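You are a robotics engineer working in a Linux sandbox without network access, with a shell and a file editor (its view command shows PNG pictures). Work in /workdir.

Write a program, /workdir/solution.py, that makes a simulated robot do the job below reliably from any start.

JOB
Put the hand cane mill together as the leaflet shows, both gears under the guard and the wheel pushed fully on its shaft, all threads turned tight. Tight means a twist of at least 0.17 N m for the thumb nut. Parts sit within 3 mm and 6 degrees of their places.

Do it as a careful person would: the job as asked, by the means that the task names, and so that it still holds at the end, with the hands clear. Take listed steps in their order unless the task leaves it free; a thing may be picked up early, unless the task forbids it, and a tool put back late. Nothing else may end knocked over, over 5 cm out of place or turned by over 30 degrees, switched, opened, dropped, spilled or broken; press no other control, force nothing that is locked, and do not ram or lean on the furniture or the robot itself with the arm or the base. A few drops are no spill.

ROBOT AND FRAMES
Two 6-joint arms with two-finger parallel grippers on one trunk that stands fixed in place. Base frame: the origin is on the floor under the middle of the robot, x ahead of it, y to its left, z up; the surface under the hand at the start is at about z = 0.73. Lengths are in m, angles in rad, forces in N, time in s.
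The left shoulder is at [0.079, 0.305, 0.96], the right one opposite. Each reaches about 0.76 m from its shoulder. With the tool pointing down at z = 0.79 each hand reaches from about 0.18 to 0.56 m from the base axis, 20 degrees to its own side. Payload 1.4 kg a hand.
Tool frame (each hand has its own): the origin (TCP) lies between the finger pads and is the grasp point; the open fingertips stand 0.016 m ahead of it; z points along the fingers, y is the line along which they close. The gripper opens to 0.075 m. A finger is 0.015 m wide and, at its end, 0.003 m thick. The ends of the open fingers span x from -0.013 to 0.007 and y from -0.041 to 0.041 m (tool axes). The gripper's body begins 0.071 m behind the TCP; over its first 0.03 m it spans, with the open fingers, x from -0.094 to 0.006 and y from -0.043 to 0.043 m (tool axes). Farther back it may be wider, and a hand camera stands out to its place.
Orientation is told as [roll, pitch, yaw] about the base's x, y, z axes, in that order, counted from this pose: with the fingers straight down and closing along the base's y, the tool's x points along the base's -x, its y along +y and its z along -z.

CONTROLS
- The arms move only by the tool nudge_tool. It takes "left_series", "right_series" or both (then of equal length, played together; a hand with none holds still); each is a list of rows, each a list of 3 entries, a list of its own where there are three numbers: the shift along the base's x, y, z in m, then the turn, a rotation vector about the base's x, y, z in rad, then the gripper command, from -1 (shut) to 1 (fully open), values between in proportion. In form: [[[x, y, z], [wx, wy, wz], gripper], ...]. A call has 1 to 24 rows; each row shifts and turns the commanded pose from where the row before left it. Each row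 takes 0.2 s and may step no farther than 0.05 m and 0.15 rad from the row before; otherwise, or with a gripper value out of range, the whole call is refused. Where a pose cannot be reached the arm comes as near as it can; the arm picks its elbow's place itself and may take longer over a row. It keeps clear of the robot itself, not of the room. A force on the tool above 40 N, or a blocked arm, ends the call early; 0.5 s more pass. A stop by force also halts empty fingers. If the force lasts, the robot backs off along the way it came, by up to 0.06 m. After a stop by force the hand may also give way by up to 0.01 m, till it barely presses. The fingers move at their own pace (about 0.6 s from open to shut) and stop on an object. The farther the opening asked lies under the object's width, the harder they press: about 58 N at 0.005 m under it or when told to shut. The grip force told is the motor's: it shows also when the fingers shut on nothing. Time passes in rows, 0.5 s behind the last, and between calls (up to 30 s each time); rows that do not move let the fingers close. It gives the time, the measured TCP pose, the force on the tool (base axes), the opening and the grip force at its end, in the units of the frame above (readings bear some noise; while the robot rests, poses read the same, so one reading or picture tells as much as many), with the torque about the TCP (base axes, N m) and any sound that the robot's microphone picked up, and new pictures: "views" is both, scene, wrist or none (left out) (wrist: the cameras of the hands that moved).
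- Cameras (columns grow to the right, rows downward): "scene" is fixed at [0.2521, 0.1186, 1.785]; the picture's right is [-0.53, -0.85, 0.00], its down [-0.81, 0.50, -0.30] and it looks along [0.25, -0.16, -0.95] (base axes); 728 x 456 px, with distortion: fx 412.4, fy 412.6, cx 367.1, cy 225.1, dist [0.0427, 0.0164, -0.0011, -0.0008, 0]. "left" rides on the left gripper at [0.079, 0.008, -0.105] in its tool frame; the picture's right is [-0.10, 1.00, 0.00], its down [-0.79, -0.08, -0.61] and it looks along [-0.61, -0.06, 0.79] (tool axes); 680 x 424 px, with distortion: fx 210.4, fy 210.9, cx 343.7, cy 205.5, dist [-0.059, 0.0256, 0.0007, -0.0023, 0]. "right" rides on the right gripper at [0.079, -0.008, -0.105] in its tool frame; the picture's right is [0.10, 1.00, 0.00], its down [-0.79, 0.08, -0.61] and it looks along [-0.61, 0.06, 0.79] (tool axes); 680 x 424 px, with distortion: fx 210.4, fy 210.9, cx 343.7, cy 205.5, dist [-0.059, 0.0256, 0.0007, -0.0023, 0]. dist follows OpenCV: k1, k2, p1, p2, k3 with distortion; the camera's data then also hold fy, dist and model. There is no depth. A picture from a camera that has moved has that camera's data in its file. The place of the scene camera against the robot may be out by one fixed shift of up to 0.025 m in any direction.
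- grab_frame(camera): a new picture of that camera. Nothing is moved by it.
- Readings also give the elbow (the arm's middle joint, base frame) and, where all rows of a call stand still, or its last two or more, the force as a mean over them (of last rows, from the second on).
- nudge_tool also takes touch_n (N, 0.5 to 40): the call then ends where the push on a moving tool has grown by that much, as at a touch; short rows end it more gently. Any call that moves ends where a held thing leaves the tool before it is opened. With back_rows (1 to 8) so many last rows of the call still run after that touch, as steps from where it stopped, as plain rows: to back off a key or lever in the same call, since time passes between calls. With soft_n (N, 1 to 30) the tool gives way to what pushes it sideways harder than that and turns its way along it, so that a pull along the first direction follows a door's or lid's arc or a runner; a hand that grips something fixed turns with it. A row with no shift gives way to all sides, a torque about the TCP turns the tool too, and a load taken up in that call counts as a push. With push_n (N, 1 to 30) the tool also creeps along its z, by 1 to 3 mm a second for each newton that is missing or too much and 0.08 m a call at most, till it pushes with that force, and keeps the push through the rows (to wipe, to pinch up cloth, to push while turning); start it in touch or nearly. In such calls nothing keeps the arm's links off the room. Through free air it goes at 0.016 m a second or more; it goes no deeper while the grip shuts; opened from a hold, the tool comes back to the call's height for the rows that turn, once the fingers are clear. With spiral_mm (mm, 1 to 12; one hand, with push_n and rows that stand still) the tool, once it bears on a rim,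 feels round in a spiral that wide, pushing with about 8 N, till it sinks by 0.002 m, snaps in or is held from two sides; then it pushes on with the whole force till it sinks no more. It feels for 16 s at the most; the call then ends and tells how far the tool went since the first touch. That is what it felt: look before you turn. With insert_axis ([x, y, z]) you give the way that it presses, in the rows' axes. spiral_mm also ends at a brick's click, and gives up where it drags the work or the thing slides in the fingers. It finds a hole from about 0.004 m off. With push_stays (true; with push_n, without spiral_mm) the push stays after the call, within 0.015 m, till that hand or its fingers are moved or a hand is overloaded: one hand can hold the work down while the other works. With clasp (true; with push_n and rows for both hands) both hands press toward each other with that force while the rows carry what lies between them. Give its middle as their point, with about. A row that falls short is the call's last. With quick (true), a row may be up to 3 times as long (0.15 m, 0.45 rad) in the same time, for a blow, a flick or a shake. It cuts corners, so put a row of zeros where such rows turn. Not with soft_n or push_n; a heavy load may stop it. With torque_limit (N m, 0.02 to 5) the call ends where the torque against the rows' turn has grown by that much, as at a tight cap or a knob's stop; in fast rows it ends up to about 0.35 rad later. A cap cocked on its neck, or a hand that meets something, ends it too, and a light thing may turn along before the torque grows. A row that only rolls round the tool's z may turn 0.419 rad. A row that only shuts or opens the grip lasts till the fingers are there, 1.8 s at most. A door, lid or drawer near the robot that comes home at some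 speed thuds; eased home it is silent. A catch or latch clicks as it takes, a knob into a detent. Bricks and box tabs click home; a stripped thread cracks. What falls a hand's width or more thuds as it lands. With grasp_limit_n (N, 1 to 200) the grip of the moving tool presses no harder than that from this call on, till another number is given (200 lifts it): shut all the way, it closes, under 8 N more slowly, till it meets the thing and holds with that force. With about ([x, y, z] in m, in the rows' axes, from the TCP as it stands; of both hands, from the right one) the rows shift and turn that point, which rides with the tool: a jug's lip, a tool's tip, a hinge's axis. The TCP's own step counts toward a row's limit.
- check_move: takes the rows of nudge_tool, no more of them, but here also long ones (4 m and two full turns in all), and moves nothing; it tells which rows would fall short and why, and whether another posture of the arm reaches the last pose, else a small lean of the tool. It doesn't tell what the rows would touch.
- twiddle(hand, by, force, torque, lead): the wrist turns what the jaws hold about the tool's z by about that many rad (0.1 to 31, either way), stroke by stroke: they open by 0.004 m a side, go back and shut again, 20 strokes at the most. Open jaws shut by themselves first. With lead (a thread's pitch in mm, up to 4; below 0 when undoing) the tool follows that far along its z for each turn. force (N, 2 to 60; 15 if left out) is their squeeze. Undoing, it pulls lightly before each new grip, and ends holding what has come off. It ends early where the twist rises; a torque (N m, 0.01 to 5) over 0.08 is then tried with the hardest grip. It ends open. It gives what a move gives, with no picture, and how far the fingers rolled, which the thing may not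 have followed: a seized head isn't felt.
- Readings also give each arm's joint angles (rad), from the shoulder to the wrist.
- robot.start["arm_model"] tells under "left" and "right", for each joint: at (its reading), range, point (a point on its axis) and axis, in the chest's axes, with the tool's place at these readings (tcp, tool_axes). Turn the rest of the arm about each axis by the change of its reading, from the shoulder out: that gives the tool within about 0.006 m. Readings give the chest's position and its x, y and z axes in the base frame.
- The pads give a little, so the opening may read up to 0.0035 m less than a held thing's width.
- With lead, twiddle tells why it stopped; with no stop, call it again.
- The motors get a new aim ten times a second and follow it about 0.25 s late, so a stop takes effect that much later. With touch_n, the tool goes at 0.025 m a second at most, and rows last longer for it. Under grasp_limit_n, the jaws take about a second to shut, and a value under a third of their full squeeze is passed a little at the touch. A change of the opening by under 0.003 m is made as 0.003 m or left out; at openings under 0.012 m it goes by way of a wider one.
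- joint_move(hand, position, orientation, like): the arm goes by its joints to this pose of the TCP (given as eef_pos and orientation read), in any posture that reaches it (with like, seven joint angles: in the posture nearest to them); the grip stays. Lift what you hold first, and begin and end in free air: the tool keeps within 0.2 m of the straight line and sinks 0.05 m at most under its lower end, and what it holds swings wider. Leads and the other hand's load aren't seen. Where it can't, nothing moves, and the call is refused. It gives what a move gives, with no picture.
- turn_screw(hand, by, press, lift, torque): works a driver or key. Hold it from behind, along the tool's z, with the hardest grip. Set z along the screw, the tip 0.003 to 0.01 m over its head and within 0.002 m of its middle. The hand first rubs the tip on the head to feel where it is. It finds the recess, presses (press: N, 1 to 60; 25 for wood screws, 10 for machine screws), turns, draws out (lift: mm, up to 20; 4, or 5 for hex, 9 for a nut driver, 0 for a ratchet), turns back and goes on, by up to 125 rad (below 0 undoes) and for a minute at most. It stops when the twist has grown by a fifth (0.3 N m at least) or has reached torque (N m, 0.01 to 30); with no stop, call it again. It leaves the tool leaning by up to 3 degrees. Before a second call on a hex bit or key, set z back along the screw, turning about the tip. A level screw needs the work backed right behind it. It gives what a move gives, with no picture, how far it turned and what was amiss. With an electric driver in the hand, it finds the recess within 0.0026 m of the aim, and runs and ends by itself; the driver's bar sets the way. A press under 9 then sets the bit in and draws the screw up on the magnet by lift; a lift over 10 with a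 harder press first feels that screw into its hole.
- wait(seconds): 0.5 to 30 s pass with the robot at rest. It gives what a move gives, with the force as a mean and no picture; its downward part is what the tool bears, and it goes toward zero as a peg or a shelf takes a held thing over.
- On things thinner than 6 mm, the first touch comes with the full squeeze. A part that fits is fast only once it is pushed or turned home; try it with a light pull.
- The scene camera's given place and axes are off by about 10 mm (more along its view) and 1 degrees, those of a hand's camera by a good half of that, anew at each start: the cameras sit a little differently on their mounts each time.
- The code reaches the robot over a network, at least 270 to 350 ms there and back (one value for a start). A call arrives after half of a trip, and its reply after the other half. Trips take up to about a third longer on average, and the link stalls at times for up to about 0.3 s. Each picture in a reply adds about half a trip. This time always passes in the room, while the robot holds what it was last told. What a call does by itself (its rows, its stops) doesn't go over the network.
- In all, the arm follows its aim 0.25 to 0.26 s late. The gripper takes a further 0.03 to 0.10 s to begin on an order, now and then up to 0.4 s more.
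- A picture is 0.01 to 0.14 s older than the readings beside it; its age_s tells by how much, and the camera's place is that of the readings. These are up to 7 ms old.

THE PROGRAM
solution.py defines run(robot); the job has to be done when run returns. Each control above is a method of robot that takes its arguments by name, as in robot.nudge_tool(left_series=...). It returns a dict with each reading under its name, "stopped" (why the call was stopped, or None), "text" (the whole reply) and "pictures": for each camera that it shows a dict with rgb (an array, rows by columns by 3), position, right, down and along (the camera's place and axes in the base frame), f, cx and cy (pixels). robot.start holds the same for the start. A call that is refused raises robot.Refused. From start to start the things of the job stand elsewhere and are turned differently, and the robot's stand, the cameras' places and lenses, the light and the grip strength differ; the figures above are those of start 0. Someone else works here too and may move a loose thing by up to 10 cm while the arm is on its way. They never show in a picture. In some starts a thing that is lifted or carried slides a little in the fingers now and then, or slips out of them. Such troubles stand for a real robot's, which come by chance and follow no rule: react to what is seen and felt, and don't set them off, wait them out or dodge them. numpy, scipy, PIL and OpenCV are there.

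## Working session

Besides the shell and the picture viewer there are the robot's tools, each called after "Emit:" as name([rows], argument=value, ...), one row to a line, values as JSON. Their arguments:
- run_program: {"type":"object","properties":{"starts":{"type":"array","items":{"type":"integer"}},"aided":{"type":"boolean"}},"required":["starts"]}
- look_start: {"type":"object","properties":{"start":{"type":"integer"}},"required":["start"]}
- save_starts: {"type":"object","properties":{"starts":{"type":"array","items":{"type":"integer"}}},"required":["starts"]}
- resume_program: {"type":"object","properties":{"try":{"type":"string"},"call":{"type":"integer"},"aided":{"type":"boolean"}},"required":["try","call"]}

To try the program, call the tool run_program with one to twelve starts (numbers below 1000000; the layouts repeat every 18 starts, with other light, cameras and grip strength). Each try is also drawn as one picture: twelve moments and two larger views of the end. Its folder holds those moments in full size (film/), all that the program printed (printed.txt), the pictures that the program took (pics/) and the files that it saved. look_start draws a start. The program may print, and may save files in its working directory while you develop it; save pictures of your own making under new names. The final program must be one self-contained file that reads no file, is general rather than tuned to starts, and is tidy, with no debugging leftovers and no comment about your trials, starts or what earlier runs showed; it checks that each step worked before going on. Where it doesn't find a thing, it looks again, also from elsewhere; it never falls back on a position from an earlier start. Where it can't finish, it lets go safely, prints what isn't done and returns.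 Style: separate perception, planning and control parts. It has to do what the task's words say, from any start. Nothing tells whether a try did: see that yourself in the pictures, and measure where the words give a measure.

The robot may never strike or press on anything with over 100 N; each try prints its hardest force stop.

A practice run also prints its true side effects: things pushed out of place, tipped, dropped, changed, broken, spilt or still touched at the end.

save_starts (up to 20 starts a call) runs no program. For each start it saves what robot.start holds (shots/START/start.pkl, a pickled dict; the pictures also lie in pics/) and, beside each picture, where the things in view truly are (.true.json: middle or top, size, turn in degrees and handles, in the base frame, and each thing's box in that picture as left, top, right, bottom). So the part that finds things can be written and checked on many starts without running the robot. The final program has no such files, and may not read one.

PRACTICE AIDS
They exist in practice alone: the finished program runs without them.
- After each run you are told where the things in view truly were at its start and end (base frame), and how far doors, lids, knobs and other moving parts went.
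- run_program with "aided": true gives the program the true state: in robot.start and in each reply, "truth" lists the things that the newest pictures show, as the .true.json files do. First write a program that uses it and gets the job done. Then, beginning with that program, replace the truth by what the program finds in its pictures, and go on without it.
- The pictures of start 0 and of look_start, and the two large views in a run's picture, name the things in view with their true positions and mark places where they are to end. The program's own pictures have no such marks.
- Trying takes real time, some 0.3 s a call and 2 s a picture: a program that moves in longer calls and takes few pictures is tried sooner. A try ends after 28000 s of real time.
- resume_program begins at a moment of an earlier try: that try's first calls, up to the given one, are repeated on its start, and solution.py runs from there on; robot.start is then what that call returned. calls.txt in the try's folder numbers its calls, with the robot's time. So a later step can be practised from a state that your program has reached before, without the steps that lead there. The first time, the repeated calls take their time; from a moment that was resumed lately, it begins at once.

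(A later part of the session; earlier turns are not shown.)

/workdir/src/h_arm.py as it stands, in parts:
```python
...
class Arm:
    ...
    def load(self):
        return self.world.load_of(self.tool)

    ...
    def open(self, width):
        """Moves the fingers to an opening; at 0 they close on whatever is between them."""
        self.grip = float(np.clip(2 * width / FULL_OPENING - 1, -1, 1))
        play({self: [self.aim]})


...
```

```bash
cd /workdir && n=$(grep -n "CHECKPOINT survey" runs/020_start4/log.txt | cut -d: -f1); tail -n +$n runs/020_start4/log.txt | head -100 | cut -c1-200; diff tmp/src_ctx7/i_skills.py src/i_skills.py | grep -n "_enter" ; grep -n "def _enter" -A45 tmp/src_ctx7/i_skills.py
```

```text
15  CHECKPOINT survey call 15 t 51 cpu 15
15  place_frame
15   locate double_bearing4
15    search double_bearing4  [493.6 449.3 750. ] 0.33
15     -> fit 0.65/112[495.  450.8 757.5] fit 0.65/111[494.9 450.6 758. ] fit 0.54/85[496.  452.1 755. ]
15    inspect [495.  450.8 757.5] 0.1117
16      > l 9 p [488.8 408.1 862.4] lag [-1.1  1.4 -1.2] [0.4 0.2 0.1] F [-2.  -0.5  0.9] w 74.9
17     look left lef1:66/379 fra0:69/460 sho7:59/134 gea9:61/43 jui8:72/50 hal3:54/76 hal5:69/82 rig2:61/89 thu6:82/40 han17:60/57
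17    search double_bearing4  [495.  450.8 757.5] 0.12
17     -> fit 0.55/103[495.1 450.5 757. ] fit 0.57/88[495.9 450.9 756. ] fit 0.51/120[494.3 450.1 758. ]
17    adopt double_bearing4 fit 0.55/103
17    inspect [495.1 450.5 757. ] 0.07939 
18      > l 12 p [495.4 451.4 837.3] lag [-0.3 -0.8 -0.9] [-0.4  0.1 -0.1] F [-2.6 -1.   0.4] w 74.9
19     look left lef1:75/365 fra0:54/43 gea9:66/226 sho7:79/142 dou4:67/88 jui8:70/266 hal5:67/65 hal3:70/71
19    search double_bearing4  [494.5 450.  758.1] 0.025
19     -> fit 0.66/99[494.4 450.4 759.1] fit 0.68/89[494.4 450.3 758.9] fit 0.68/83[494.5 450.1 758.5]
19    adopt double_bearing4 fit 0.66/99
19   locate feed_chute10
19    search feed_chute10  [578.8 391.  750. ] 0.33
19     -> fit 0.41/116[848.1 433.4 727.5] fit 0.37/141[874.1 433.9 741.9] fit 0.37/102[855.6 429.3 725.6]
19    inspect [578.8 391.  750. ] 0.1445
20      > l 7 p [552.8 380.6 890.4] lag [0.1 0.9 1.5] [ 0.3 -0.2  0.4] F [-1.   0.6 -1.2] w 74.9
21     look left fra0:68/247 lef1:76/446 gea9:68/174 dou4:74/76 hal3:59/83 jui8:68/108 sho7:54/73
21    search feed_chute10  [578.8 391.  750. ] 0.12
21     -> fit 0.42/139[472.5 439.5 745.3] fit 0.41/122[476.6 444.5 761.9] fit 0.38/152[478.  397.6 758.9]
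22     > l 17 p [271.6 435.6 967.6] lag [ 1.3 -1.1  1.5] [-0.1 -0.1  0.1] F [1.3 0.4 0.8] w 74.9
23    look scene lef1:75/407 rig2:74/169 fra0:72/124 sho7:65/104 gea9:65/80 lon15:73/61 jui8:61/121 han17:70/129 top16:75/83 dou4:59/57 hal5:45/48 hal3:60/49 thu6:83/20
23    search feed_chute10  [578.8 391.  750. ] 0.16
23     -> fit 0.41/66[446.8 391.7 752.2] fit 0.41/66[443.8 425.3 757.3] fit 0.41/65[444.  451.1 747.1]
23    inspect [446.8 391.7 752.2] 0.1445
24      > l 9 p [416.4 392.2 894.1] lag [ 2.8 -0.6 -0.1] [-0.3 -0.2  0.1] F [-3.1 -1.1 -0.3] w 74.9
25     look left lef1:65/325 fra0:70/418 sho7:61/55 gea9:66/47 jui8:71/71 dou4:53/89 hal3:56/60 hal5:52/41 rig2:58/108 thu6:80/31 han17:57/77
25    search feed_chute10  [446.8 391.7 752.2] 0.12
25     -> fit 0.39/76[527.6 322.5 767.9] fit 0.37/84[483.2 333.3 754.6] fit 0.36/80[481.8 332.8 738.9]
25    inspect [444.  451.1 747.1] 0.1445
26      > l 5 p [423.  434.  889.7] lag [-0.2 -0.6 -0.7] [0.2 0.3 0.4] F [-2.4 -1.1 -1.1] w 74.9
27     look left lef1:58/357 sho7:63/101 fra0:70/490 jui8:67/78 dou4:50/97 hal3:49/70 hal5:68/59
27    search feed_chute10  [444.  451.1 747.1] 0.12
27     -> fit 0.41/64[502.1 479.1 746.4] fit 0.33/175[436.7 357.7 759.3] fit 0.33/89[553.  475.4 765.2]
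27    search feed_chute10  [578.8 391.  750. ] 0.8
27     -> fit 0.65/48[ 894.1 -241.5  751.3] fit 0.63/46[ 903.2 -256.6  743.5] fit 0.59/47[ 887.7 -238.4  748.4]
27    inspect [ 894.1 -241.5  751.3] 0.1445
28      > l 9 p [273.5 434.2 970.3] lag [-0.5 -0.3 -0.9] [-0.1 -0.1 -0.2] F [ 0.4 -0.3  0.4] w 74.9
29      > r 23 p [ 760.7 -239.1  811.3] lag [ 1.4 -2.4 -1.2] [ 0.2 -0.4 -0.2] F [-3.9  0.   1.9] w 74.9
30     look right top16:81/71 rig2:67/195
30    search feed_chute10  [ 894.1 -241.5  751.3] 0.12
30     -> fit 0.49/158[ 826.5 -191.2  773.1] fit 0.42/104[ 947.4 -183.2  731.5] fit 0.42/108[ 911.2 -177.8  739.2]
30    adopt feed_chute10 fit 0.49/158
30    inspect [ 826.5 -191.2  773.1] 0.0917 
32      > r 31 p [ 757.9 -217.   826.8] lag [-2.   0.1 -1.2] [-0.   0.3  0.3] F [-4.9 -0.3  1.2] w 74.9
33     look right top16:77/205 rig2:62/236 fee10:33/168 han17:75/20 lon15:82/23
33    search feed_chute10  [ 826.5 -191.2  773.1] 0.025
33     -> fit 0.37/154[ 827.3 -186.5  744.2] fit 0.36/159[ 852.2 -195.2  743.7] fit 0.35/168[ 845.  -201.4  755.1]
33    inspect [570. 530. 750.] 0.1445
34      > r 24 p [ 275.5 -429.5  966.1] lag [-0.7  1.8  1.5] [-0.   0.2 -0.4] F [1.3 0.2 0.6] w 74.9
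35      > l 12 p [488.  530.3 871.7] lag [ 3.3 -0.3 -0.4] [ 0.  -0.3  0. ] F [-2.  -1.8 -0.3] w 74.9
36     look left lef1:73/414 sho7:65/142 gea9:57/114 jui8:74/77 dou4:63/171 hal5:70/86 thu6:83/47 hal3:76/58
36    search feed_chute10  [570. 530. 750.] 0.12
36     -> fit 0.43/129[474.3 523.6 750.8] fit 0.40/164[465.9 539.5 761.9] fit 0.40/157[493.8 540.8 761.2]
36    inspect [720. 380. 750.] 0.1445
37      > l 12 p [642.3 381.4 872.2] lag [-1.  -1.4 -1. ] [0.1 0.3 0.6] F [-4.6 -0.4  0.2] w 74.9
38     look left lef1:66/383 gea9:67/198 sho7:49/24 jui8:69/99 dou4:68/157 hal3:71/165 hal5:71/85 thu6:72/44
38    search feed_chute10  [720. 380. 750.] 0.12
38     -> fit 0.36/221[607.6 350.  756.4] fit 0.34/180[618.  349.2 761.5] fit 0.33/101[832.1 391.2 747.3]
38    inspect [570. 230. 750.] 0.1445
39      > l 8 p [543.9 277.9 880.9] lag [-1. -1.  3.] [-0.4  0.  -0.1] F [2.3 1.4 0.8] w 74.9
40     look left fra0:72/430 lef1:52/150 gea9:58/46 hal3:60/30
40    search feed_chute10  [570. 230. 750.] 0.12
40     -> fit 0.70/123[690.5 206.8 741. ] fit 0.57/116[686.9 201.6 755.2] fit 0.49/117[690.2 199.2 743.7]
40    adopt feed_chute10 fit 0.70/123
40    inspect [690.5 206.8 741. ] 0.0917 
41      > l 20 p [639.9 248.3 808.6] lag [ 1.8 -0.5 -1.6] [-0.2 -0.2 -0.2] F [-5.   0.   0.6] w 74.9
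42     look left fee10:70/147 lef1:69/267 fra0:72/180 rig2:67/73 gea9:53/273 han17:56/61
42    search feed_chute10  [689.9 206.8 742.3] 0.025
42     -> fit 0.71/150[689.6 206.9 742.5] fit 0.72/142[690.8 206.4 742. ] fit 0.69/147[689.9 206.8 742.4]
42    adopt feed_chute10 fit 0.71/150
42   carry_frame 
43     > l 19 p [274.8 433.2 968.4] lag [-1.5  0.7  1.3] [0.3 0.1 0.2] F [2.1 0.7 1.2] w 74.9
43    close_on frame0 left w16 g[-53.1  24.3 118. ] z[   0    0 -100] to [348.7 119.6 730. ]
44      > l 1 p [274.7 433.2 968.9] lag [-1.4  0.7  0.8] [0.1 0.1 0.3] F [ 1.4  0.9 -0.7] w 37.1
46      > l 28 p [445.6 239.9 887.8] lag [ 1.9 -1.1  0.1] [ 0. -0.  0.] F [-2.6  1.2 -0.8] w 37.1
47     look left *fra0:67/447 rig2:74/228 lon15:54/57 fee10:71/214 han17:69/194 top16:72/103 lef1:84/76
48      > l 5 p [446.4 239.  888.9] lag [ 1.  -0.3 -1.1] [-0.3  0.   0.2] F [0.5 0.7 0.6] w 37.1
49      > l 5 p [447.1 239.8 867.8] lag [ 0.3 -1.1  0.1] [-0.   0.2 -0.1] F [ 1.2 -0.4  1.2] w 37.1
50     look left *fra0:68/443 rig2:71/225 lon15:53/61 fee10:69/224 han17:69/205 top16:70/108 lef1:83/72
51      > l 3 p [447.4 238.4 850.1] lag [-0.   0.3 -0.3] [ 0.  -0.1  0.2] F [-0.8 -0.2  1. ] w 37.1
52     look left *fra0:67/417 rig2:74/205 lon15:51/57 han17:68/200 fee10:69/203 top16:76/114 lef1:80/69
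53      > l 5 p [448.  238.2 848.1] lag [-0.6  0.5 -0.3] [-0.1 -0.1  0.1] F [-0.9 -0.1  0.5] w 37.1
54      > l 5 p [446.  239.5 846.9] lag [ 1.4 -0.8  0.9] [-0.1 -0.2 -0.2] F [ 2.1 -0.5 -0.7] w 37.1
55      > l 5 p [447.9 238.  848.1] lag [-0.5  0.6 -0.3] [ 0.   0.4 -0. ] F [-1.9  0.5  0.1] w 37.1
56      > l 1 p [446.8 237.8 848.6] lag [ 0.9  0.5 -0.6] [-0.1 -0.2 -0.4] F [-2.2  1.2  0. ] w 16.0
56    close_on frame0 right w16 g[ 53.1 -29.8 114.4] z[  0  91 -41] to [348.7 119.6 730. ]
57      > r 1 p [ 274.7 -429.4  965.8] lag [-0.   1.7  1.6] [-0.   0.2 -0.3] F [ 0.6 -0.1 -0.5] w 37.1
59      > r 28 p [526.9 126.1 861.1] lag [ 1.8 -0.9 -0.6] [ 0.3 -0.4  0.3] F [-2.8 -1.9  0.7] w 37.1
60     look right *fra0:70/344 lef1:66/213 fee10:64/166 gea9:62/116 sho7:39/27 jui8:52/26 dou4:41/24 hal3:60/38
61      > r 5 p [534.8 143.9 854.7] lag [-1.6 -0.9 -2.4] [-0.1  0.6 -0.1] F [-3.5 -2.9  1.1] w 37.1
62     look right *fra0:68/345 lef1:66/192 fee10:62/194 gea9:58/126 jui8:56/31 dou4:47/24 hal3:57/40
63      > r 5 p [535.9 159.4 846.2] lag [ 1.2 -0.4 -1.2] [-0.3  0.5 -0.3] F [-2.5 -3.   0.4] w 37.1
64     look right *fra0:69/325 lef1:66/193 fee10:67/215 gea9:61/132 jui8:58/28 dou4:66/23 hal3:56/43
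65      > r 5 p [537.2 160.9 844.7] lag [ 0.2 -0.1 -0.5] [-0.1  0.1 -0.2] F [-2.5 -2.2  0.8] w 37.1
107:<                 start = self._enter(arm, seat, goal.rest, tool_at)
110:>                 self._enter(arm, seat, goal, tool_at)
112:<     def _enter(self, arm, seat, rest, tool_at):
115:>     def _enter(self, arm, seat, goal, tool_at):
313:    def _enter(self, arm, seat, rest, tool_at):
314-        """Gets the held part past the mouth of its seat, trying beside the aim where it stands on the rim.
315-
316-        After some misses the other hand's camera helps from the side.
317-        """
318-        body, frame, out = arm.load, self.world.frame, unit(np.array(seat.lead[-1], float))
319-        back, across = frame.pose[:3, :3] @ out, aligning(Z, out)[:, :2]
320-        heights = body.kind.shape.vertices @ (out @ rest[:3, :3])
321-        nose = body.kind.shape.vertices[heights < heights.min() + 0.1 * MM].mean(0)
322-        grid = np.array(list(itertools.product(np.arange(-3.4, 3.5, 0.2), repeat=2))) * MM
323-        hover, used = (seat.depth + 2.5) * MM * out, []
324-        for attempt in range(15):
325-            if attempt in (0, 3, 9):
326-                chance = np.exp(-0.5 * (norm(grid) / ((0.8 + attempt / 15) * MM)) ** 2)
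327-            if attempt in (3, 9):
328-                body.loosen(scatter(0.7, 1.5))
329-                used.append(self._glance(apply(body.pose, nose), used))
330-            aside = across @ grid[chance.argmax()]
331-            for _ in range(4 if attempt % 3 == 0 else 1):
332-                arm.settle(tool_at(hover + aside), back, 0.5 * MM, apply(body.local, nose))
333-                self.watch(arm)
334-                if arm.miss(tool_at(hover + aside), apply(body.local, nose)) < 0.7 * MM:
335-                    break
336-            start = tool_at(hover + aside)
337-            if arm.advance(start, -back, 9 * MM, 4.5 * MM, 3.5 * MM) > 6 * MM:
338-                return shifted(start, -9 * MM * back)
339-            tried = (apply(inv(frame.pose) @ body.pose, nose) - apply(rest, nose)) @ across
340-            chance *= 1 - 0.9 * np.exp(-0.5 * (norm(grid - tried) / (0.55 * MM)) ** 2)
341-            arm.glide([shifted(start, 2 * MM * back)], pace=0.005)
342-        raise Trouble(f'the {body.kind.name} does not go into its seat')
343-
344-    def _glance(self, point, used):
345-        """A look with the free hand's camera while the other holds a part; gives its direction."""
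346-        try:
347-            ray = self.inspect(point, 0.09, used)[1]
348-        except Trouble:
349-            ray = np.zeros(3)
350-        self.use(None)
351-        return ray
352-
353-    @staticmethod
354-    def _slide_home(arm, start, back, distance, till_touch):
355-        if distance > 4 * MM:
356-            gone = arm.advance(start, -back, distance - 2 * MM, 11 * MM, 4 * MM)
357-            start, distance = shifted(start, -gone * back), distance - gone
358-        arm.advance(start, -back, max(distance, 0) + (7 if till_touch else 0.1) * MM, 3.5 * MM, 2.5 * MM)
```

```bash
cd /workdir && n=$(grep -n "CHECKPOINT survey" runs/020_start4/log.txt | cut -d: -f1); tail -n +$((n+100)) runs/020_start4/log.txt | head -70 | cut -c1-200; echo; n=$(grep -n "carry_frame" runs/020_start3/log.txt | head -1| cut -d: -f1); tail -n +$n runs/020_start3/log.txt | head -75 | cut -c1-160
```

```text
66      > r 1 p [538.  160.6 844.4] lag [-0.7  0.2  0.1] [-0.   0.   0.3] F [-1.6 -1.5  1.9] w 16.0
66    _lift_along  
67     !! nudge_tool None ['right hand out of reach, approached as far as the arm can: row 7 (row 7: the arm would meet the other arm; short by 0.005 m and 0.017 rad)'] 
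67      > l 8 p [445.4 239.3 854.9] lag [0. 0. 0.] [0. 0. 0.] F [  1.    1.1 -15.9] w 16.0
67      > r 8 p [535.1 161.6 847.8] lag [0. 0. 0.] [0. 0. 0.] F [ -4.7  -3.7 -10.2] w 16.0
67     TROUBLE _lift_along the left arm stopped: out of reach
67    _lower 
68     !! nudge_tool None ['right hand out of reach, approached as far as the arm can: row 2 (row 2: the arm would meet the other arm; short by 0.004 m and 0.017 rad)'] 
68      > l 12 p [445.7 239.2 855.2] lag [0. 0. 0.] [0. 0. 0.] F [  0.5   1.1 -15.1] w 16.0
68      > r 12 p [535.7 160.9 848.4] lag [0. 0. 0.] [0. 0. 0.] F [-2.8 -2.7 -9.1] w 16.0
68     TROUBLE _lower the left arm stopped: out of reach
68    withdraw right
69      > r 1 p [548.  172.7 880.3] lag [-11.6 -11.1 -32.8] [-5.   6.1 -0.9] F [-3.1 -0.6 -0.4] w 29.8
69     TROUBLE withdraw the right arm has not got where it was sent
69    TROUBLE carry_frame the right arm has not got where it was sent
69   recover 
69   carry_frame 
71     > l 34 p [293.8 436.7 973.5] lag [-20.9  -2.1  -3.8] [1.3 1.6 0.3] F [ -2.5  -2.3 -24.2] w 16.6
73     > r 35 p [ 270.8 -421.6  973.7] lag [ 4.5 -5.7 -7.5] [-0.5 -0.2 -0.7] F [ 1.8 -1.3  0.9] w 29.8
73    close_on frame0 left w16 g[-53.1  24.3 118. ] z[   0    0 -100] to [352.3 125.3 730. ]
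74      > l 1 p [273.5 434.7 982.6] lag [ -0.4  -0.7 -13.1] [ 0.5 -3.3  0.5] F [-1.3  0.3 -1.6] w 36.5
75      > l 24 p [449.8 250.7 906.6] lag [ -6.4 -10.6 -18.8] [-3.7  3.3 -0.1] F [-2.5  1.  -0.3] w 36.5
75     TROUBLE close_on the left arm has not got where it was sent
75    TROUBLE carry_frame the left arm has not got where it was sent
75   recover 
75   carry_frame 
76     > l 22 p [270.4 431.4 969.9] lag [ 2.8  2.7 -0.3] [ 0.4 -1.2  0.8] F [1.6 0.  0.2] w 36.5
76    close_on frame0 left w16 g[-53.1  24.3 118. ] z[   0    0 -100] to [346.6 117.5 730. ]
77      > l 1 p [270.4 431.4 969.9] lag [ 2.8  2.7 -0.3] [ 0.4 -1.2  0.8] F [1.3 1.  0. ] w 36.5
79      > l 27 p [448.  245.3 892.6] lag [-4.7 -5.3 -4.7] [-1.6  1.1  0.2] F [-3.1  0.7 -1. ] w 36.5
80     look left *fra0:2/436L rig2:75/236 lon15:55/49 fee10:71/186 han17:69/192 top16:74/103 lef1:85/103
80     TROUBLE close_on the frame is not where it was
80    TROUBLE carry_frame the frame is not where it was
80   recover 
80   locate_frame
81     > l 22 p [269.9 431.6 972.6] lag [ 3.3  2.6 -2.9] [ 0.4 -0.9  0.7] F [0.9 0.2 0.3] w 36.5
82    look scene lef1:74/410 rig2:75/159 sho7:65/104 gea9:66/82 lon15:71/50 jui8:62/120 han17:69/127 top16:75/84 fee10:59/63 dou4:55/61 hal5:47/47 hal3:61/50 thu6:83/20
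82    TROUBLE locate_frame the frame is not to be found
82   recover 
82   locate_frame
83    look scene lef1:74/411 rig2:74/158 sho7:67/104 gea9:65/81 lon15:71/52 jui8:60/123 han17:69/127 top16:76/84 fee10:59/63 dou4:56/61 hal5:47/47 hal3:62/50 thu6:84/20
83    TROUBLE locate_frame the frame is not to be found
83   recover 
83   locate_frame
84    look scene lef1:74/411 rig2:74/158 sho7:66/105 gea9:65/81 lon15:71/52 jui8:60/122 han17:69/127 top16:76/84 fee10:59/63 dou4:57/61 hal5:47/47 hal3:61/49 thu6:84/20
84    TROUBLE locate_frame the frame is not to be found
84   recover 
84   locate_frame
85    look scene lef1:73/411 rig2:74/159 sho7:67/104 gea9:65/81 lon15:71/52 jui8:59/122 han17:69/127 top16:76/84 fee10:58/63 dou4:57/61 hal5:47/47 hal3:61/49 thu6:84/20
85    TROUBLE locate_frame the frame is not to be found
85   recover 
85   locate_frame
86    look scene lef1:74/411 rig2:75/159 sho7:66/105 gea9:65/80 lon15:70/52 jui8:59/122 han17:69/127 top16:76/83 fee10:59/63 dou4:57/61 hal5:47/46 hal3:61/49 thu6:84/20
86    TROUBLE locate_frame the frame is not to be found
86   recover 
86   locate_frame
87    look scene lef1:73/412 rig2:74/159 sho7:66/105 gea9:66/80 lon15:71/53 jui8:59/122 han17:70/127 top16:76/83 fee10:59/63 dou4:57/61 hal5:47/46 hal3:60/49 thu6:84/20
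87    TROUBLE locate_frame the frame is not to be found
87   recover 
87   locate_frame
88    look scene lef1:73/413 rig2:75/160 sho7:65/106 gea9:66/80 lon15:71/53 jui8:60/123 han17:69/127 top16:76/83 fee10:60/63 dou4:57/60 hal5:46/46 hal3:60/49 thu6:84/20
88    TROUBLE locate_frame the frame is not to be found
88   recover 
88   TROUBLE place_frame the frame could not be stood in front of the robot
88  Traceback (most recent call last):
  File "solution.py", line 2885, in run
    if not RESUME: w.survey();checkpoint(w,'survey');w.place_frame()
                                                     ~~~~~~~~~~~~~^^
  File "solution.py", line 2826, in g
    try: r=f(self,*a,**k)

29   carry_frame 
30     > l 21 p [281.7 436.  968.7] lag [-0.7 -1.8  0.1] [-0.2 -0.2  0.5] F [ 0.7  0.4 -0.6] w 75.0
30    close_on frame0 left w16 g[ 53.1  30.  113.9] z[  0 -95 -31] to [416.6   9.3 730. ]
31      > l 1 p [280.6 435.9 968.5] lag [ 0.4 -1.7  0.3] [-0.1  0.   0.4] F [1.8 1.  0.3] w 37.0
33      > l 34 p [513.6  76.3 883.8] lag [ 0.5 -1.7 -0.1] [-0.4 -0.1  0. ] F [-2.7  1.7  0.8] w 37.0
34     look left *fra0:74/321 rig2:70/146 lon15:55/107 gea9:72/248 han17:65/65 lef1:72/74 fee10:69/86
35      > l 5 p [514.4  74.8 884.3] lag [-0.1 -0.1 -0.7] [-0.5  0.2 -0. ] F [-0.6  0.4  1.5] w 37.0
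36      > l 5 p [514.4  75.4 863.8] lag [-0.1 -0.7 -0.1] [-0.4  0.2 -0.2] F [ 0.3 -0.4  0.4] w 37.0
37     look left *fra0:75/308 rig2:71/137 gea9:71/256 lon15:52/100 lef1:67/119 han17:62/60 fee10:68/181
38      > l 5 p [514.5  74.6 845.3] lag [-0.3  0.1  0.4] [ 0.1 -0.2 -0.1] F [-0.4  0.2  1.6] w 37.0
39     look left *fra0:76/313 rig2:68/125 gea9:71/269 lef1:64/156 lon15:53/86 fee10:67/210 han17:50/52
40      > l 5 p [514.2  74.6 843.5] lag [0.  0.1 0.2] [ 0.1 -0.2 -0.1] F [-0.9  0.1  1.7] w 37.0
41      > l 1 p [514.7  74.5 844. ] lag [-0.4  0.1 -0.5] [0.1 0.1 0.1] F [ 0.  -2.3  1.9] w 16.0
41    close_on frame0 right w16 g[-53.1  26.2 117.7] z[  0 -31 -95] to [416.6   9.3 730. ]
42      > r 1 p [ 262.2 -432.2  968.2] lag [ 1.7 -0.7  1. ] [-0.  -0.1  0.4] F [0.3 0.4 0.1] w 37.0
43      > r 21 p [479.1 -26.7 893.8] lag [1.8 0.5 1.7] [ 0.  -0.3 -0.3] F [3.3 1.2 1.2] w 37.0
44     look right *fra0:69/432 rig2:70/376 lon15:64/120 lef1:39/25 han17:71/140 top16:78/95 dou12:73/99 hal11:76/85 hal13:68/60 thu14:74/45
45      > r 5 p [480.3 -26.2 897. ] lag [ 0.6  0.2 -1.4] [ 0.  -0.3 -0.2] F [ 0.5  0.1 -0.2] w 37.0
46      > r 6 p [479.7 -25.7 869.3] lag [ 1.3 -0.3  2. ] [-0.  -0.3 -0.1] F [2.1 1.7 0.4] w 37.0
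47     look right *fra0:65/440 rig2:67/375 lon15:63/130 han17:73/122 top16:76/90 dou12:75/106 hal3:72/33 hal11:75/90 hal13:69/64 thu14:72/54
48      > r 5 p [480.4 -26.  851.1] lag [ 0.6 -0.  -1.4] [-0.  -0.1  0. ] F [-2.3 -1.6  0. ] w 37.0
49     look right *fra0:65/430 rig2:64/366 lon15:61/128 han17:74/109 top16:70/85 dou12:71/112 hal3:76/148 hal11:72/94 hal13:78/53 thu14:71/52
50      > r 5 p [481.9 -25.4 850.1] lag [-0.9 -0.6 -2.4] [-0.1  0.1  0. ] F [-1.  -0.5  0.5] w 37.0
51      > r 5 p [479.9 -26.5 845.2] lag [1.1 0.6 2.4] [ 0.1 -0.2  0. ] F [0.5 0.6 0.8] w 37.0
52      > r 5 p [482.  -25.9 847.8] lag [-0.9 -0.1 -0.1] [-0.  -0.   0.2] F [-2.3 -2.8 -0.5] w 37.0
53      > r 1 p [482.3 -25.2 847.7] lag [-0.7 -0.7  0.1] [-0.1  0.2 -0.1] F [-2.2 -2.4  0. ] w 16.0
53    _lift_along  
54      > l 9 p [513.3  75.4 850.1] lag [ 1.2 -0.7  6. ] [-0.3 -0.8  0.4] F [-0.6 -1.6 -9. ] w 16.0
54      > r 9 p [479.3 -25.3 853.6] lag [2.9 0.1 6.1] [-0.2 -0.6  0.2] F [ -1.7  -1.1 -14.7] w 16.0
55      > l 1 p [514.3  74.9 855. ] lag [ 0.4 -0.2  1.1] [-0.  -0.4  0.3] F [  0.9  -0.2 -10.2] w 16.0
55      > r 1 p [480.4 -25.7 858.6] lag [1.8 0.5 1.1] [ 0.1 -0.5  0.3] F [ -0.8  -0.2 -14.3] w 16.0
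56      > l 1 p [514.2  75.  855.5] lag [ 0.5 -0.3  0.6] [ 0.  -0.3  0.3] F [ -0.2  -0.8 -11.7] w 16.0
56      > r 1 p [480.7 -25.9 859.2] lag [1.6 0.7 0.5] [-0.  -0.4  0.3] F [  5.8   3.  -10.1] w 16.0
57      > l 8 p [478.3  72.8 854.5] lag [0.4 0.7 1.8] [ 0.2 -0.4 -0.5] F [ -0.1  -0.6 -12.8] w 16.0
57      > r 8 p [429.1 -19.5 858.9] lag [ 1.7 -0.1  1. ] [-0.1 -0.6 -0.6] F [  6.5   5.3 -13.6] w 16.0
58      > l 7 p [458.5  70.8 855.9] lag [ 0.7 -1.4  0.3] [ 0.  -0.2 -0.7] F [ -1.6   1.4 -11.2] w 16.0
58      > r 7 p [385.3  -5.4 860.2] lag [ 2.4 -2.1 -0.2] [-0.4 -0.7 -0.9] F [  1.5  -0.4 -12.5] w 16.0
59     !! nudge_tool None ['right hand out of reach, approached as far as the arm can: row 5 (row 5: the arm would meet the other arm; short by 0.005 m and 0.05
59      > l 7 p [458.2  65.8 858.7] lag [0. 0. 0.] [0. 0. 0.] F [-2.4 -1.1 -8.9] w 16.0
59      > r 7 p [369.6   4.5 860.9] lag [0. 0. 0.] [0. 0. 0.] F [ -0.8  -0.9 -11.8] w 16.0
59     TROUBLE _lift_along the left arm stopped: out of reach
59    _lower 
60     !! nudge_tool stopped in row 3 (left hand): the arm was blocked (arm near the other arm); the commanded pose is now the measured one [] 
60      > l 9 p [453.4  67.8 847.7] lag [0. 0. 0.] [0. 0. 0.] F [-1.8  0.4 -1.4] w 16.0
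60      > r 9 p [365.    6.8 853.6] lag [0. 0. 0.] [0. 0. 0.] F [ -0.6   0.5 -10.6] w 15.7
60     TROUBLE _lower the left arm stopped: stopped in row 3 (left hand): the arm was blocked (arm near the other arm); the commanded pose is now the measured o
60    withdraw right
61      > r 1 p [368.5   5.  858. ] lag [-3.5  1.8 -4.3] [ 0.6  1.5 -0.2] F [ 0.3 -0.2 -1.4] w 30.0
62      > r 2 p [367.2   5.7 860.2] lag [-2.3  1.  -6.5] [ 0.1  0.8 -0.1] F [-1.  -1.1 -1.6] w 30.0
63      > r 8 p [360.5  16.1 907.4] lag [-2.3  2.1 -7.5] [-0.   0.9 -0.2] F [-1.4 -1.7 -0.4] w 30.0
64    look right *fra0:72/431 rig2:60/188 lon15:67/53 top16:64/45
64    withdraw left
65      > l 1 p [457.5  67.  853.9] lag [-3.7  0.7 -6.5] [0.5 1.8 0.2] F [-0.6  0.2 -1.3] w 30.0
66      > l 6 p [469.6  57.4 880.3] lag [-17.3  11.2 -37.3] [4.3 8.8 0.8] F [ 0.8 -0.5 -0.5] w 30.0
67      > l 11 p [449.4  89.8 895.3] lag [-16.8  10.7 -38.2] [4.5 9.1 1.3] F [ 1.5 -0.6 -1.8] w 30.0
68    look left *fra0:73/374 rig2:68/215 lon15:63/31 han17:67/92 dou12:56/34 hal11:61/44
68    TROUBLE carry_frame the left arm stopped: stopped in row 3 (left hand): the arm was blocked (arm near the other arm); the commanded pose is now the measur
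68   recover 
68   carry_frame 
69     > l 20 p [282.5 428.2 984.7] lag [ -1.7   5.7 -14. ] [-1.1  1.1  1.8] F [-1.8 -0.5 -1.2] w 30.0
70     > r 22 p [ 260.6 -432.   980.5] lag [  3.2  -1.2 -12.1] [-0.9  0.4  0.6] F [ 2.3 -0.5  0.4] w 30.0
70    close_on frame0 left w16 g[ 53.1  28.8 116. ] z[  0 -74 -67] to [363.8   4.  730. ]
71      > l 1 p [282.8 427.9 984.9] lag [ -2.    6.  -14.2] [-1.3  1.1  1.6] F [1.2 0.2 1. ] w 37.0
72      > l 23 p [475.5  56.3 927. ] lag [-22.8  13.9 -34.7] [5.  8.1 1.4] F [-2.3  1.6 -0.3] w 37.0
72     TROUBLE close_on the left arm has not got where it was sent
72    TROUBLE carry_frame the left arm has not got where it was sent
72   recover 
72   carry_frame 
73     > l 20 p [279.4 429.9 975.9] lag [ 1.7  4.  -5. ] [ 0.5 -0.1  0.7] F [2.  1.7 0.2] w 37.0
73    close_on frame0 left w16 g[ 53.1  28.8 116. ] z[  0 -74 -67] to [363.1   4.3 730. ]
74      > l 1 p [279.3 429.9 975.9] lag [ 1.8  4.  -5. ] [ 0.5 -0.2  0.7] F [0.8 0.2 0.2] w 37.0
75      > l 23 p [470.4  56.4 917.1] lag [-17.9  13.9 -24.5] [4.  6.3 1.3] F [-1.3  0.8  0. ] w 37.0
75     TROUBLE close_on the left arm has not got where it was sent
75    TROUBLE carry_frame the left arm has not got where it was sent
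75   recover 
```

View /workdir/runs/020_start3/film.png

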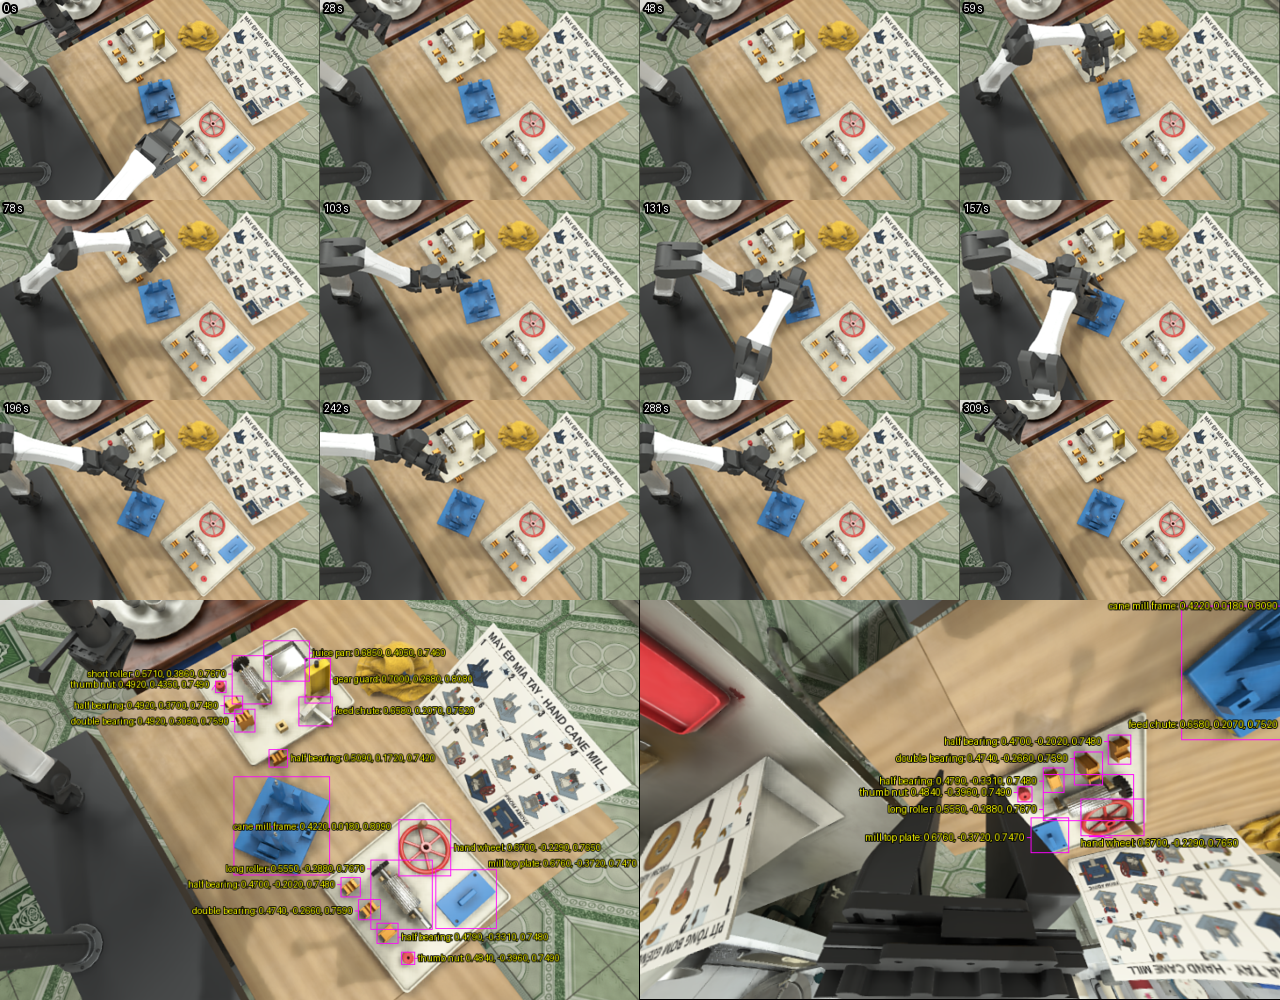

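```bash
cd /workdir && cat dev/rev.py | head -60; cat src/d_chain.py; cat src/e_estimate.py | sed -n 75,141p; grep -n "ARM_LINKS\|^PALM\|^CAMERA_STALK\|^FINGER_HULLS\|^TRUNK" -A2 src/b_models.py | head -50
```

```text
"""Review helpers: rebuild the worker's state at a logged look."""
exec(open('/workdir/dev/load.py').read())
_w=open('/workdir/dev/wrap.py').read()
exec(_w[_w.index('def state(w)'):_w.index('def checkpoint')])
from PIL import Image
class Fake:
    def __init__(s,start): s.start=start
class Rev:
    def __init__(s,run):
        s.dir=glob.glob(f'/workdir/runs/{run}*')[0];s.L=pickle.load(open(s.dir+'/log.pkl','rb'));s.w=Job(Fake(s.L['start']));s.W=s.w.world
        s.looks=[r for r in s.L['rows'] if r['kind']=='look'];s.moves=[r for r in s.L['rows'] if r['kind']!='look']
        s.files={}
        if run[:3]<'020':
            for r in s.looks: r['state']['old']=1
        for f in glob.glob(s.dir+'/pics/*.json'):
            if 'true' not in f: s.files[tuple(np.round(json.load(open(f))['position'],4))+(round(json.load(open(f)).get('age_s',0),3),)]=f[:-4]+'png'
    def at(s,call,name=None):
        r=s.row=[r for r in s.looks if r['call']<=call and name in (None,r['name'])][-1];restore(s.w,r['state']);m=r['meta']
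        f=s.files[tuple(np.round(m['position'],4))+(round(m.get('age_s',0),3),)];s.file=f
        s.pic=Picture(dict(m,rgb=np.array(Image.open(f).convert('RGB'))));s.name=r['name']
        return s.W.view(r['name'],s.pic)
    def show(s,call,body=None,size=(170,120),z=4,only=True,raw=False):
        v=s.at(call)
        if body is None: return draw(v,1.5)
        b=s.W.bodies[body] if isinstance(body,int) else body
        u=v.picture.project(apply(inv(v.camera)@b.pose,b.kind.shape.middle) if isinstance(b,Body) else apply(inv(v.camera),b));u=np.array([679,423])-u if v.picture.width==680 else u
        x0=int(np.clip(u[0]-size[0]/2,0,v.picture.width-size[0]));y0=int(np.clip(u[1]-size[1]/2,0,v.picture.height-size[1]))
        return draw(v._replace(solids=[]) if raw else v,z,(x0,y0,x0+size[0],y0+size[1]))
    def rel(s,call):
        """Parts near the frame: estimate and truth of the middle in the frame's axes."""
        s.at(call);T=s.row['truth'];F=s.W.frame;f=[t for t in T if t['name']=='cane mill frame'][0];TF=flat_pose(*f['centre'][:2],TABLE,f['yaw']*DEG)
        for i,b in enumerate(s.W.bodies[3:],3):
            e=apply(inv(F.pose)@b.pose,b.kind.shape.middle)
            c=[t for t in T if KINDS.get(t['name']) is b.kind]
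            if c and norm(e[:2])<.15:
                t=min(c,key=lambda t:norm(t['centre']-apply(b.pose,b.kind.shape.middle)));L=inv(F.pose)@b.pose
                print(s.row['call'],b.kind.name,i,'est',e*1e3,'z',L[:3,2],'yaw %.1f'%(heading(L)/DEG),'| true',apply(inv(TF),t['centre'])*1e3,'yaw',t['yaw']-f['yaw'],'tilt',t['tilt'])


# ======================================================================================
# Kinematics
# ======================================================================================
class Chain:
    """One arm: a turning base, three pitch joints, and a wrist that swings sideways and rolls."""
    JOINTS = [0, 1, 3, 4, 5, 6]

    def __init__(self, model, chest):
        self.mirrored = model['axis'][0][2] > 0
        at, points = self.posture(model['at']), np.array(model['point'])[self.JOINTS]
        self.limits = np.sort([self.posture(limits) for limits in np.transpose(model['range'])], axis=0)
        self.base = self.mount = chest @ pose(np.r_[points[0, :2], points[1, 2]])
        self.shoulder = norm(points[1, :2] - points[0, :2])
        self.upper, self.fore = norm(points[2] - points[1]), norm(points[3] - points[2])
        outward = turns(Z, -at[0]) @ X
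        forearm = points[3] - points[2]
        self.kink = at[1] + at[2] - np.arctan2(forearm @ outward, forearm[2])
        pitch = at[1:4].sum()
        down = outward * np.sin(pitch) + Z * np.cos(pitch)
        self.drop = (points[4] - points[3]) @ down
        self.tcp = np.array(model['tool_axes']) @ (model['tcp'] - points[3] - self.drop * down)
        self.limits[0, 2] = self.kink + 10 * DEG
        self.gauge = self.solve(pose(self.mount[:3, 3] + (0.41, 0, -0.12), TOOL_DOWN))
        self.adjust(np.zeros(6))

    def adjust(self, offsets):
        """Allows for joints that are off their readings. The readings give the tool's place rightly in the gauge posture."""
        self.low, self.high = self.limits + offsets
        self.shift = (self.tool(self.gauge) - self.tool(self.gauge + offsets))[:3, 3]
        self.base = shifted(self.mount, self.shift)

    def posture(self, readings):
        """The joint angles, counted alike for both arms."""
        q = np.array(readings)[self.JOINTS]
        return q * [-1, 1, 1, 1, -1, -1] + [0, 0, 0, 0, np.pi, 0] if self.mirrored else q

    def links(self, q):
        """Poses of the upper arm, the forearm, the wrist and the tool; q may be an array of postures."""
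        q = np.moveaxis(q, -1, 0)
        T = self.base @ pose(R=turns(Z, -q[0])) @ pose(X * self.shoulder, turns(Y, q[1]))
        fore = T @ pose(Z * self.upper, turns(Y, q[2] - self.kink))
        wrist = fore @ pose(Z * self.fore, turns(Y, q[3] + self.kink))
        tool = wrist @ pose(Z * self.drop, turns(X, np.pi / 2 - q[4]) @ turns(Z, -q[5])) @ pose(self.tcp)
        return T, fore, wrist, tool

    def tool(self, q):
        return self.links(q)[3]

    def solve(self, T):
        """The joint angles for tool poses; NaN where the arm is too short."""
        T = inv(self.base) @ T
        wrist = T[..., :3, 3] - T[..., :3, :3] @ self.tcp
        azimuth = np.arctan2(wrist[..., 1], wrist[..., 0])
        R = turns(Z, -azimuth) @ T[..., :3, :3]
        pitch = np.arctan2(R[..., 0, 2], R[..., 2, 2]) % (2 * np.pi)
        out = norm(wrist[..., :2]) - self.shoulder - self.drop * np.sin(pitch)
        up = wrist[..., 2] - self.drop * np.cos(pitch)
        cosine = (out ** 2 + up ** 2 - self.upper ** 2 - self.fore ** 2) / (2 * self.upper * self.fore)
        bend = np.arccos(np.where(abs(cosine) <= 1, cosine, np.nan))
        lift = np.arctan2(out, up) - np.arctan2(self.fore * np.sin(bend), self.upper + self.fore * np.cos(bend))
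        return np.stack([-azimuth, lift, bend + self.kink, pitch - lift - bend - self.kink,
                         np.pi / 2 + np.arcsin(np.clip(R[..., 1, 2], -1, 1)),
                         np.arctan2(-R[..., 1, 0], R[..., 1, 1])], axis=-1)

    def room(self, q):
        """How far each joint is from its nearer limit."""
        return np.nan_to_num(np.minimum(q - self.low, self.high - q), nan=-1)

    def strain(self, q):
        """A cost that grows toward the joints' limits, the stretched elbow and the wrist's singular posture."""
        room = self.room(q) - np.array([0, 0, 10, 0, 8, 0]) * DEG
        return np.where(room.min(-1) > 4 * DEG, (ramp(room, 26 * DEG, 4 * DEG) ** 2).sum(-1), np.inf)

    def jacobian(self, q):
        """The tool's step, in its own axes, for a turn of each joint."""
        T = self.tool(q + np.vstack([np.zeros(6), 1e-5 * np.eye(6)]))
        return np.array([step_between(T[0], t) for t in T[1:]]).T / 1e-5

    def gravity(self, q, load):
        """The torque of the arm's own weight, and of a load at the tool, about each joint."""
        upper, fore, wrist, tool = self.links(q + np.vstack([np.zeros(6), 1e-5 * np.eye(6)]))
        masses = [(1.5, upper, Z * self.upper / 2), (1.0, fore, Z * self.fore / 2), (0.45, wrist, (-0.04, 0, 0.074)),
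                  (0.4, tool, -self.tcp), (0.6, tool, (-0.035, 0, -0.09)), (load, tool, (0, 0, 0))]
        energy = sum(9.81 * mass * (T[:, 2, :3] @ np.asarray(at, float) + T[:, 2, 3]) for mass, T, at in masses)
        return (energy[0] - energy[1:]) / 1e-5
    def move_to(self, parent):
        """Hands the node to another parent without moving it."""
        self.local, H = self.estimate.relation(parent, self)
        self.parent, P = parent, self.estimate.covariance
        P[self.rows] = H @ P
        P[:, self.rows] = P @ H.T


class Tool:
    """A hand's true pose. Each joint is off its reading by an offset, its give, its lash and a passing wobble."""
    DEVIATIONS = np.array([[0.5, 0.45, 0.55, 2.4, 2.4, 2.4], [0.05, 0.04, 0.06, 0.35, 0.35, 0.35],
                           [0.1, 0.2, 0.2, 0.3, 0.3, 0.3], [0.09, 0.07, 0.09, 0.2, 0.2, 0.25]]) * DEG

    def __init__(self, estimate, chain):
        self.estimate, self.chain = estimate, chain
        self.errors = np.zeros((4, 6))
        self.rows = estimate.add(self, np.diag(self.DEVIATIONS.ravel() ** 2))
        self.q, self.load, self.opening = None, 0.0, FULL_OPENING
        outward = turns(Z, np.sign(chain.base[1, 3]) * 32 * DEG)
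        self.home = chain.solve(pose(chain.base[:3, 3] * (1, 1, 0) + outward @ (0.25, 0, 0.97), outward @ TOOL_DOWN))

    def follow(self, q, opening):
        """Takes in the joints' readings after a move."""
        if self.q is not None:
            keep = np.exp(-norm(q - self.q) / 0.7)
            self.errors[3] *= keep
            wobble = slice(self.rows.stop - 6, self.rows.stop)
            self.estimate.fade(wobble, keep, np.diag(self.DEVIATIONS[3] ** 2 * (1 - keep ** 2)))
        self.q, self.opening, self.factors = q, opening, self._factors(q)
        self.absorb(np.zeros(24))

    def _factors(self, q):
        torque = self.chain.gravity(q, self.load)
        return np.array([np.ones(6), torque, np.tanh(torque / 0.05), np.ones(6)])

    def absorb(self, change):
        self.errors = self.errors + change.reshape(4, 6)
        self.chain.adjust(self.errors[0])
        self.posture = self.q + (self.errors * self.factors).sum(0)
        self.pose = self.chain.tool(self.posture)

    def gradient(self):
        J, gauge = np.zeros((6, len(self.estimate.covariance))), self.chain.gauge + self.errors[0]
        J[:, self.rows] = np.tile(self.chain.jacobian(self.posture), 4) * self.factors.ravel()
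        J[:3, self.rows][:, :6] -= self.pose[:3, :3].T @ self.chain.tool(gauge)[:3, :3] @ self.chain.jacobian(gauge)[:3]
        return J

    def reading_for(self, posture):
        """What the joints read when the arm truly is in this posture."""
        errors = self.errors * self._factors(posture)
        return posture - errors[:3].sum(0) - errors[3] * np.exp(-norm(posture - self.posture) / 0.7)

    def solids(self, posture=None):
        links = self.chain.links(self.posture if posture is None else posture)
        return hand_solids(links[3], self.opening) + [(CAMERA_STALK, links[3])] + list(zip(ARM_LINKS, links))


class Body(Node):
    """A thing of the job. It is lost while its pose is unknown, and unsure when one picture says that it has slid."""

    def __init__(self, estimate, kind):
        super().__init__(estimate, None, SAME, np.zeros((6, 6)))
        self.kind, self.lost, self.unsure, self.seat = kind, True, False, None

    @property
    def held(self):
        return isinstance(self.parent, Tool)
184:FINGER_HULLS = [finger_shape(side, [(15, 7, -3, 0, 3), (8.6, 9.2, -10.4, 0, 3.3)]
185-                             + [(z, front, max(1.16 * z - 20.4, -88.5), 0, outer) for z, front, _, _, outer in FINGER_SECTIONS[1:]])
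186-                for side in (1, -1)]
187:PALM = Shape(painted(BLACK, [box(-93, 6, -43, 43, -90, -71), box(-90, 9, -30, 30, -71, -59),
188-                             box(-92, -72, -20, 20, -112, -90), lathe([(29, -90), (29, -195)], at=(-44, 0, 0), sides=16)]))
189:CAMERA_STALK = Shape(painted(BLACK, [box(-16, 80, -12, 12, -138, -120), box(66, 106, -26, 26, -138, -96)]))
190:ARM_LINKS = [Shape(painted(WHITE, [lathe([(50, -45), (50, 310)], sides=8)])),
191-             Shape(painted(WHITE, [lathe([(62, -45), (62, 60), (42, 250)], sides=8)])),
192-             Shape(painted(BLACK, [lathe([(37, -42), (37, 42)], axis=1, sides=8), box(-90, -20, -33, 33, 0, 108)]))]
193:TRUNK = Shape(painted(BLACK, [box(0, 178, -560, 560, 790, 912)]
194-                      + [lathe([(85, 912), (85, 990)], at=(60, y, 0), sides=8) for y in (-305, 305)]))
195-
```

```bash
cd /workdir && grep -h "!!" runs/020_*/log.txt | grep -v twiddle | cut -c1-330 | head -40; python - <<'E'
import pickle
L=pickle.load(open('/workdir/runs/020_start3/log.pkl','rb'))
for r in L['rows']:
    if r['kind']=='nudge_tool' and r['reply']['stopped']: print(r['reply']['text']);print(r['reply'].keys())
E
cat dev/ex12.py | head -40
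```

```text
506     !! nudge_tool stopped in row 5 (right hand): the held thing left the tool; the commanded pose is now the measured one [] 
1094       !! nudge_tool None ["left hand out of reach, approached as far as the arm can: row 24 (row 24: the arm can't take that pose from this posture; short by 0.027 m and 0.087 rad)"] 
879       !! nudge_tool None ["left hand out of reach, approached as far as the arm can: row 18 (row 18: the arm can't take that pose from this posture; short by 0.022 m and 0.087 rad)"] 
589     !! nudge_tool stopped in row 6 (right hand): the held thing left the tool; the commanded pose is now the measured one [] 
59     !! nudge_tool None ['right hand out of reach, approached as far as the arm can: row 5 (row 5: the arm would meet the other arm; short by 0.005 m and 0.052 rad)'] 
60     !! nudge_tool stopped in row 3 (left hand): the arm was blocked (arm near the other arm); the commanded pose is now the measured one [] 
67     !! nudge_tool None ['right hand out of reach, approached as far as the arm can: row 7 (row 7: the arm would meet the other arm; short by 0.005 m and 0.017 rad)'] 
68     !! nudge_tool None ['right hand out of reach, approached as far as the arm can: row 2 (row 2: the arm would meet the other arm; short by 0.004 m and 0.017 rad)'] 
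700     !! nudge_tool stopped in row 4 (right hand): the held thing left the tool; the commanded pose is now the measured one [] 
831        !! nudge_tool None ["left hand out of reach, approached as far as the arm can: row 3 (row 3: the arm would meet the robot's body; short by 0.026 m and 0.07 rad)"] 
832        !! nudge_tool None ["left hand out of reach, approached as far as the arm can: row 1 (row 1: the arm would meet the robot's body; short by 0.008 m and 0.0 rad)"] 
clock: 148.9
left_eef_pos: [0.451, 0.064, 0.8577]
left_orientation: [0.101, -1.257, -1.084]
left_ft_force: [-1.8, 0.4, -1.4]
left_torque: [-0.11, -0.11, 0.1]
left_grip_width: 0.016
left_grasp_force: 58.9
left_joint angles: [0.361, 0.456, 0.0, 2.407, -0.915, 0.99, -0.248]
left_elbow: [0.187, 0.2521, 1.1969]
right_eef_pos: [0.3673, 0.0025, 0.857]
right_orientation: [-0.039, -0.286, -0.968]
right_ft_force: [-0.6, 0.5, -10.6]
right_torque: [0.13, -0.08, -0.09]
right_grip_width: 0.0157
right_grasp_force: 59.6
right_joint angles: [0.785, 0.742, 0.0, 1.278, 1.216, 1.845, 1.773]
right_elbow: [0.2001, -0.1601, 1.155]
left joints allow a turn about the tool's z of: [1.745, -2.269]
right joints allow a turn about the tool's z of: [0.175, -1.396]
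chest position: [-0.0, 0.0, 0.9601]
chest axes: [[1.0, 0.0, 0.0], [0.0, 1.0, -0.0001], [0.0, 0.0001, 1.0]]
stops so far: 1
stopped in row 3 (left hand): the arm was blocked (arm near the other arm); the commanded pose is now the measured one
dict_keys(['stopped', 'text', 'clock', 'left_eef_pos', 'left_orientation', 'left_ft_force', 'left_torque', 'left_grip_width', 'left_grasp_force', 'left_joint angles', 'left_elbow', 'right_eef_pos', 'right_orientation', 'right_ft_force', 'right_torque', 'right_grip_width', 'right_grasp_force', 'right_joint angles', 'right_elbow', "left joints allow a turn about the tool's z of", "right joints allow a turn about the tool's z of", 'chest position', 'chest axes', 'stops so far', 'stopped in row 3 (left hand)', 'truth'])
def run(robot):
    import pickle,re
    w=Job(robot);rng=np.random.default_rng(1);out=[]
    beam=Space([(ROBOT_BEAM,SAME)],floor=-1)
    for arm in w.arms:
        ch=arm.chain;sg=1 if arm.side=='left' else -1
        def rows(qs):
            P=ch.tool(np.array([arm.aim]+list(qs)))
            return [[(B[:3,3]-A[:3,3]).tolist(),rotvec(B[:3,:3]@A[:3,:3].T).tolist(),1] for A,B in zip(P,P[1:])]
        n=0
        while n<260:
            R=ATTITUDES[rng.integers(len(ATTITUDES))]
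            p=np.array([rng.uniform(.1,.24),sg*rng.uniform(-.15,.5),rng.uniform(.75,1.0)])
            d=unit(np.array([1,rng.uniform(-.3,.3),rng.uniform(0,1.2)]))
            T=shifted(pose(p,R),np.linspace(.2,0,20)[:,None]*d);q=ch.solve(T)
            ok=np.cumprod(ch.room(q).min(1)>2*DEG).sum()
            if ok<12 or abs(np.diff(q[:ok],axis=0)).max()>.3: continue
            q=q[:ok]
            if min(beam.hand_gap(ch.tool(q[-1:]),.075,False)[0],beam.arm_gap(ch,q[-1:])[0])>.023 and rng.random()<.8: continue
            up=np.array([0,-1.0,0.35,0.65,0,0])*.3
            pre=[arm.aim+up*.5,(arm.aim+q[0])/2+up,q[0]+up*.5]
            if ch.room(np.array(pre)).min()<0.02: continue
            try: r=robot.check_move(**{arm.side+'_series':rows(pre+list(q))})
            except robot.Refused as e: continue
            n+=1
            out.append((arm.side,q,r['text']))
    pickle.dump((robot.start['arm_model'],out),open('probe.pkl','wb'))
```

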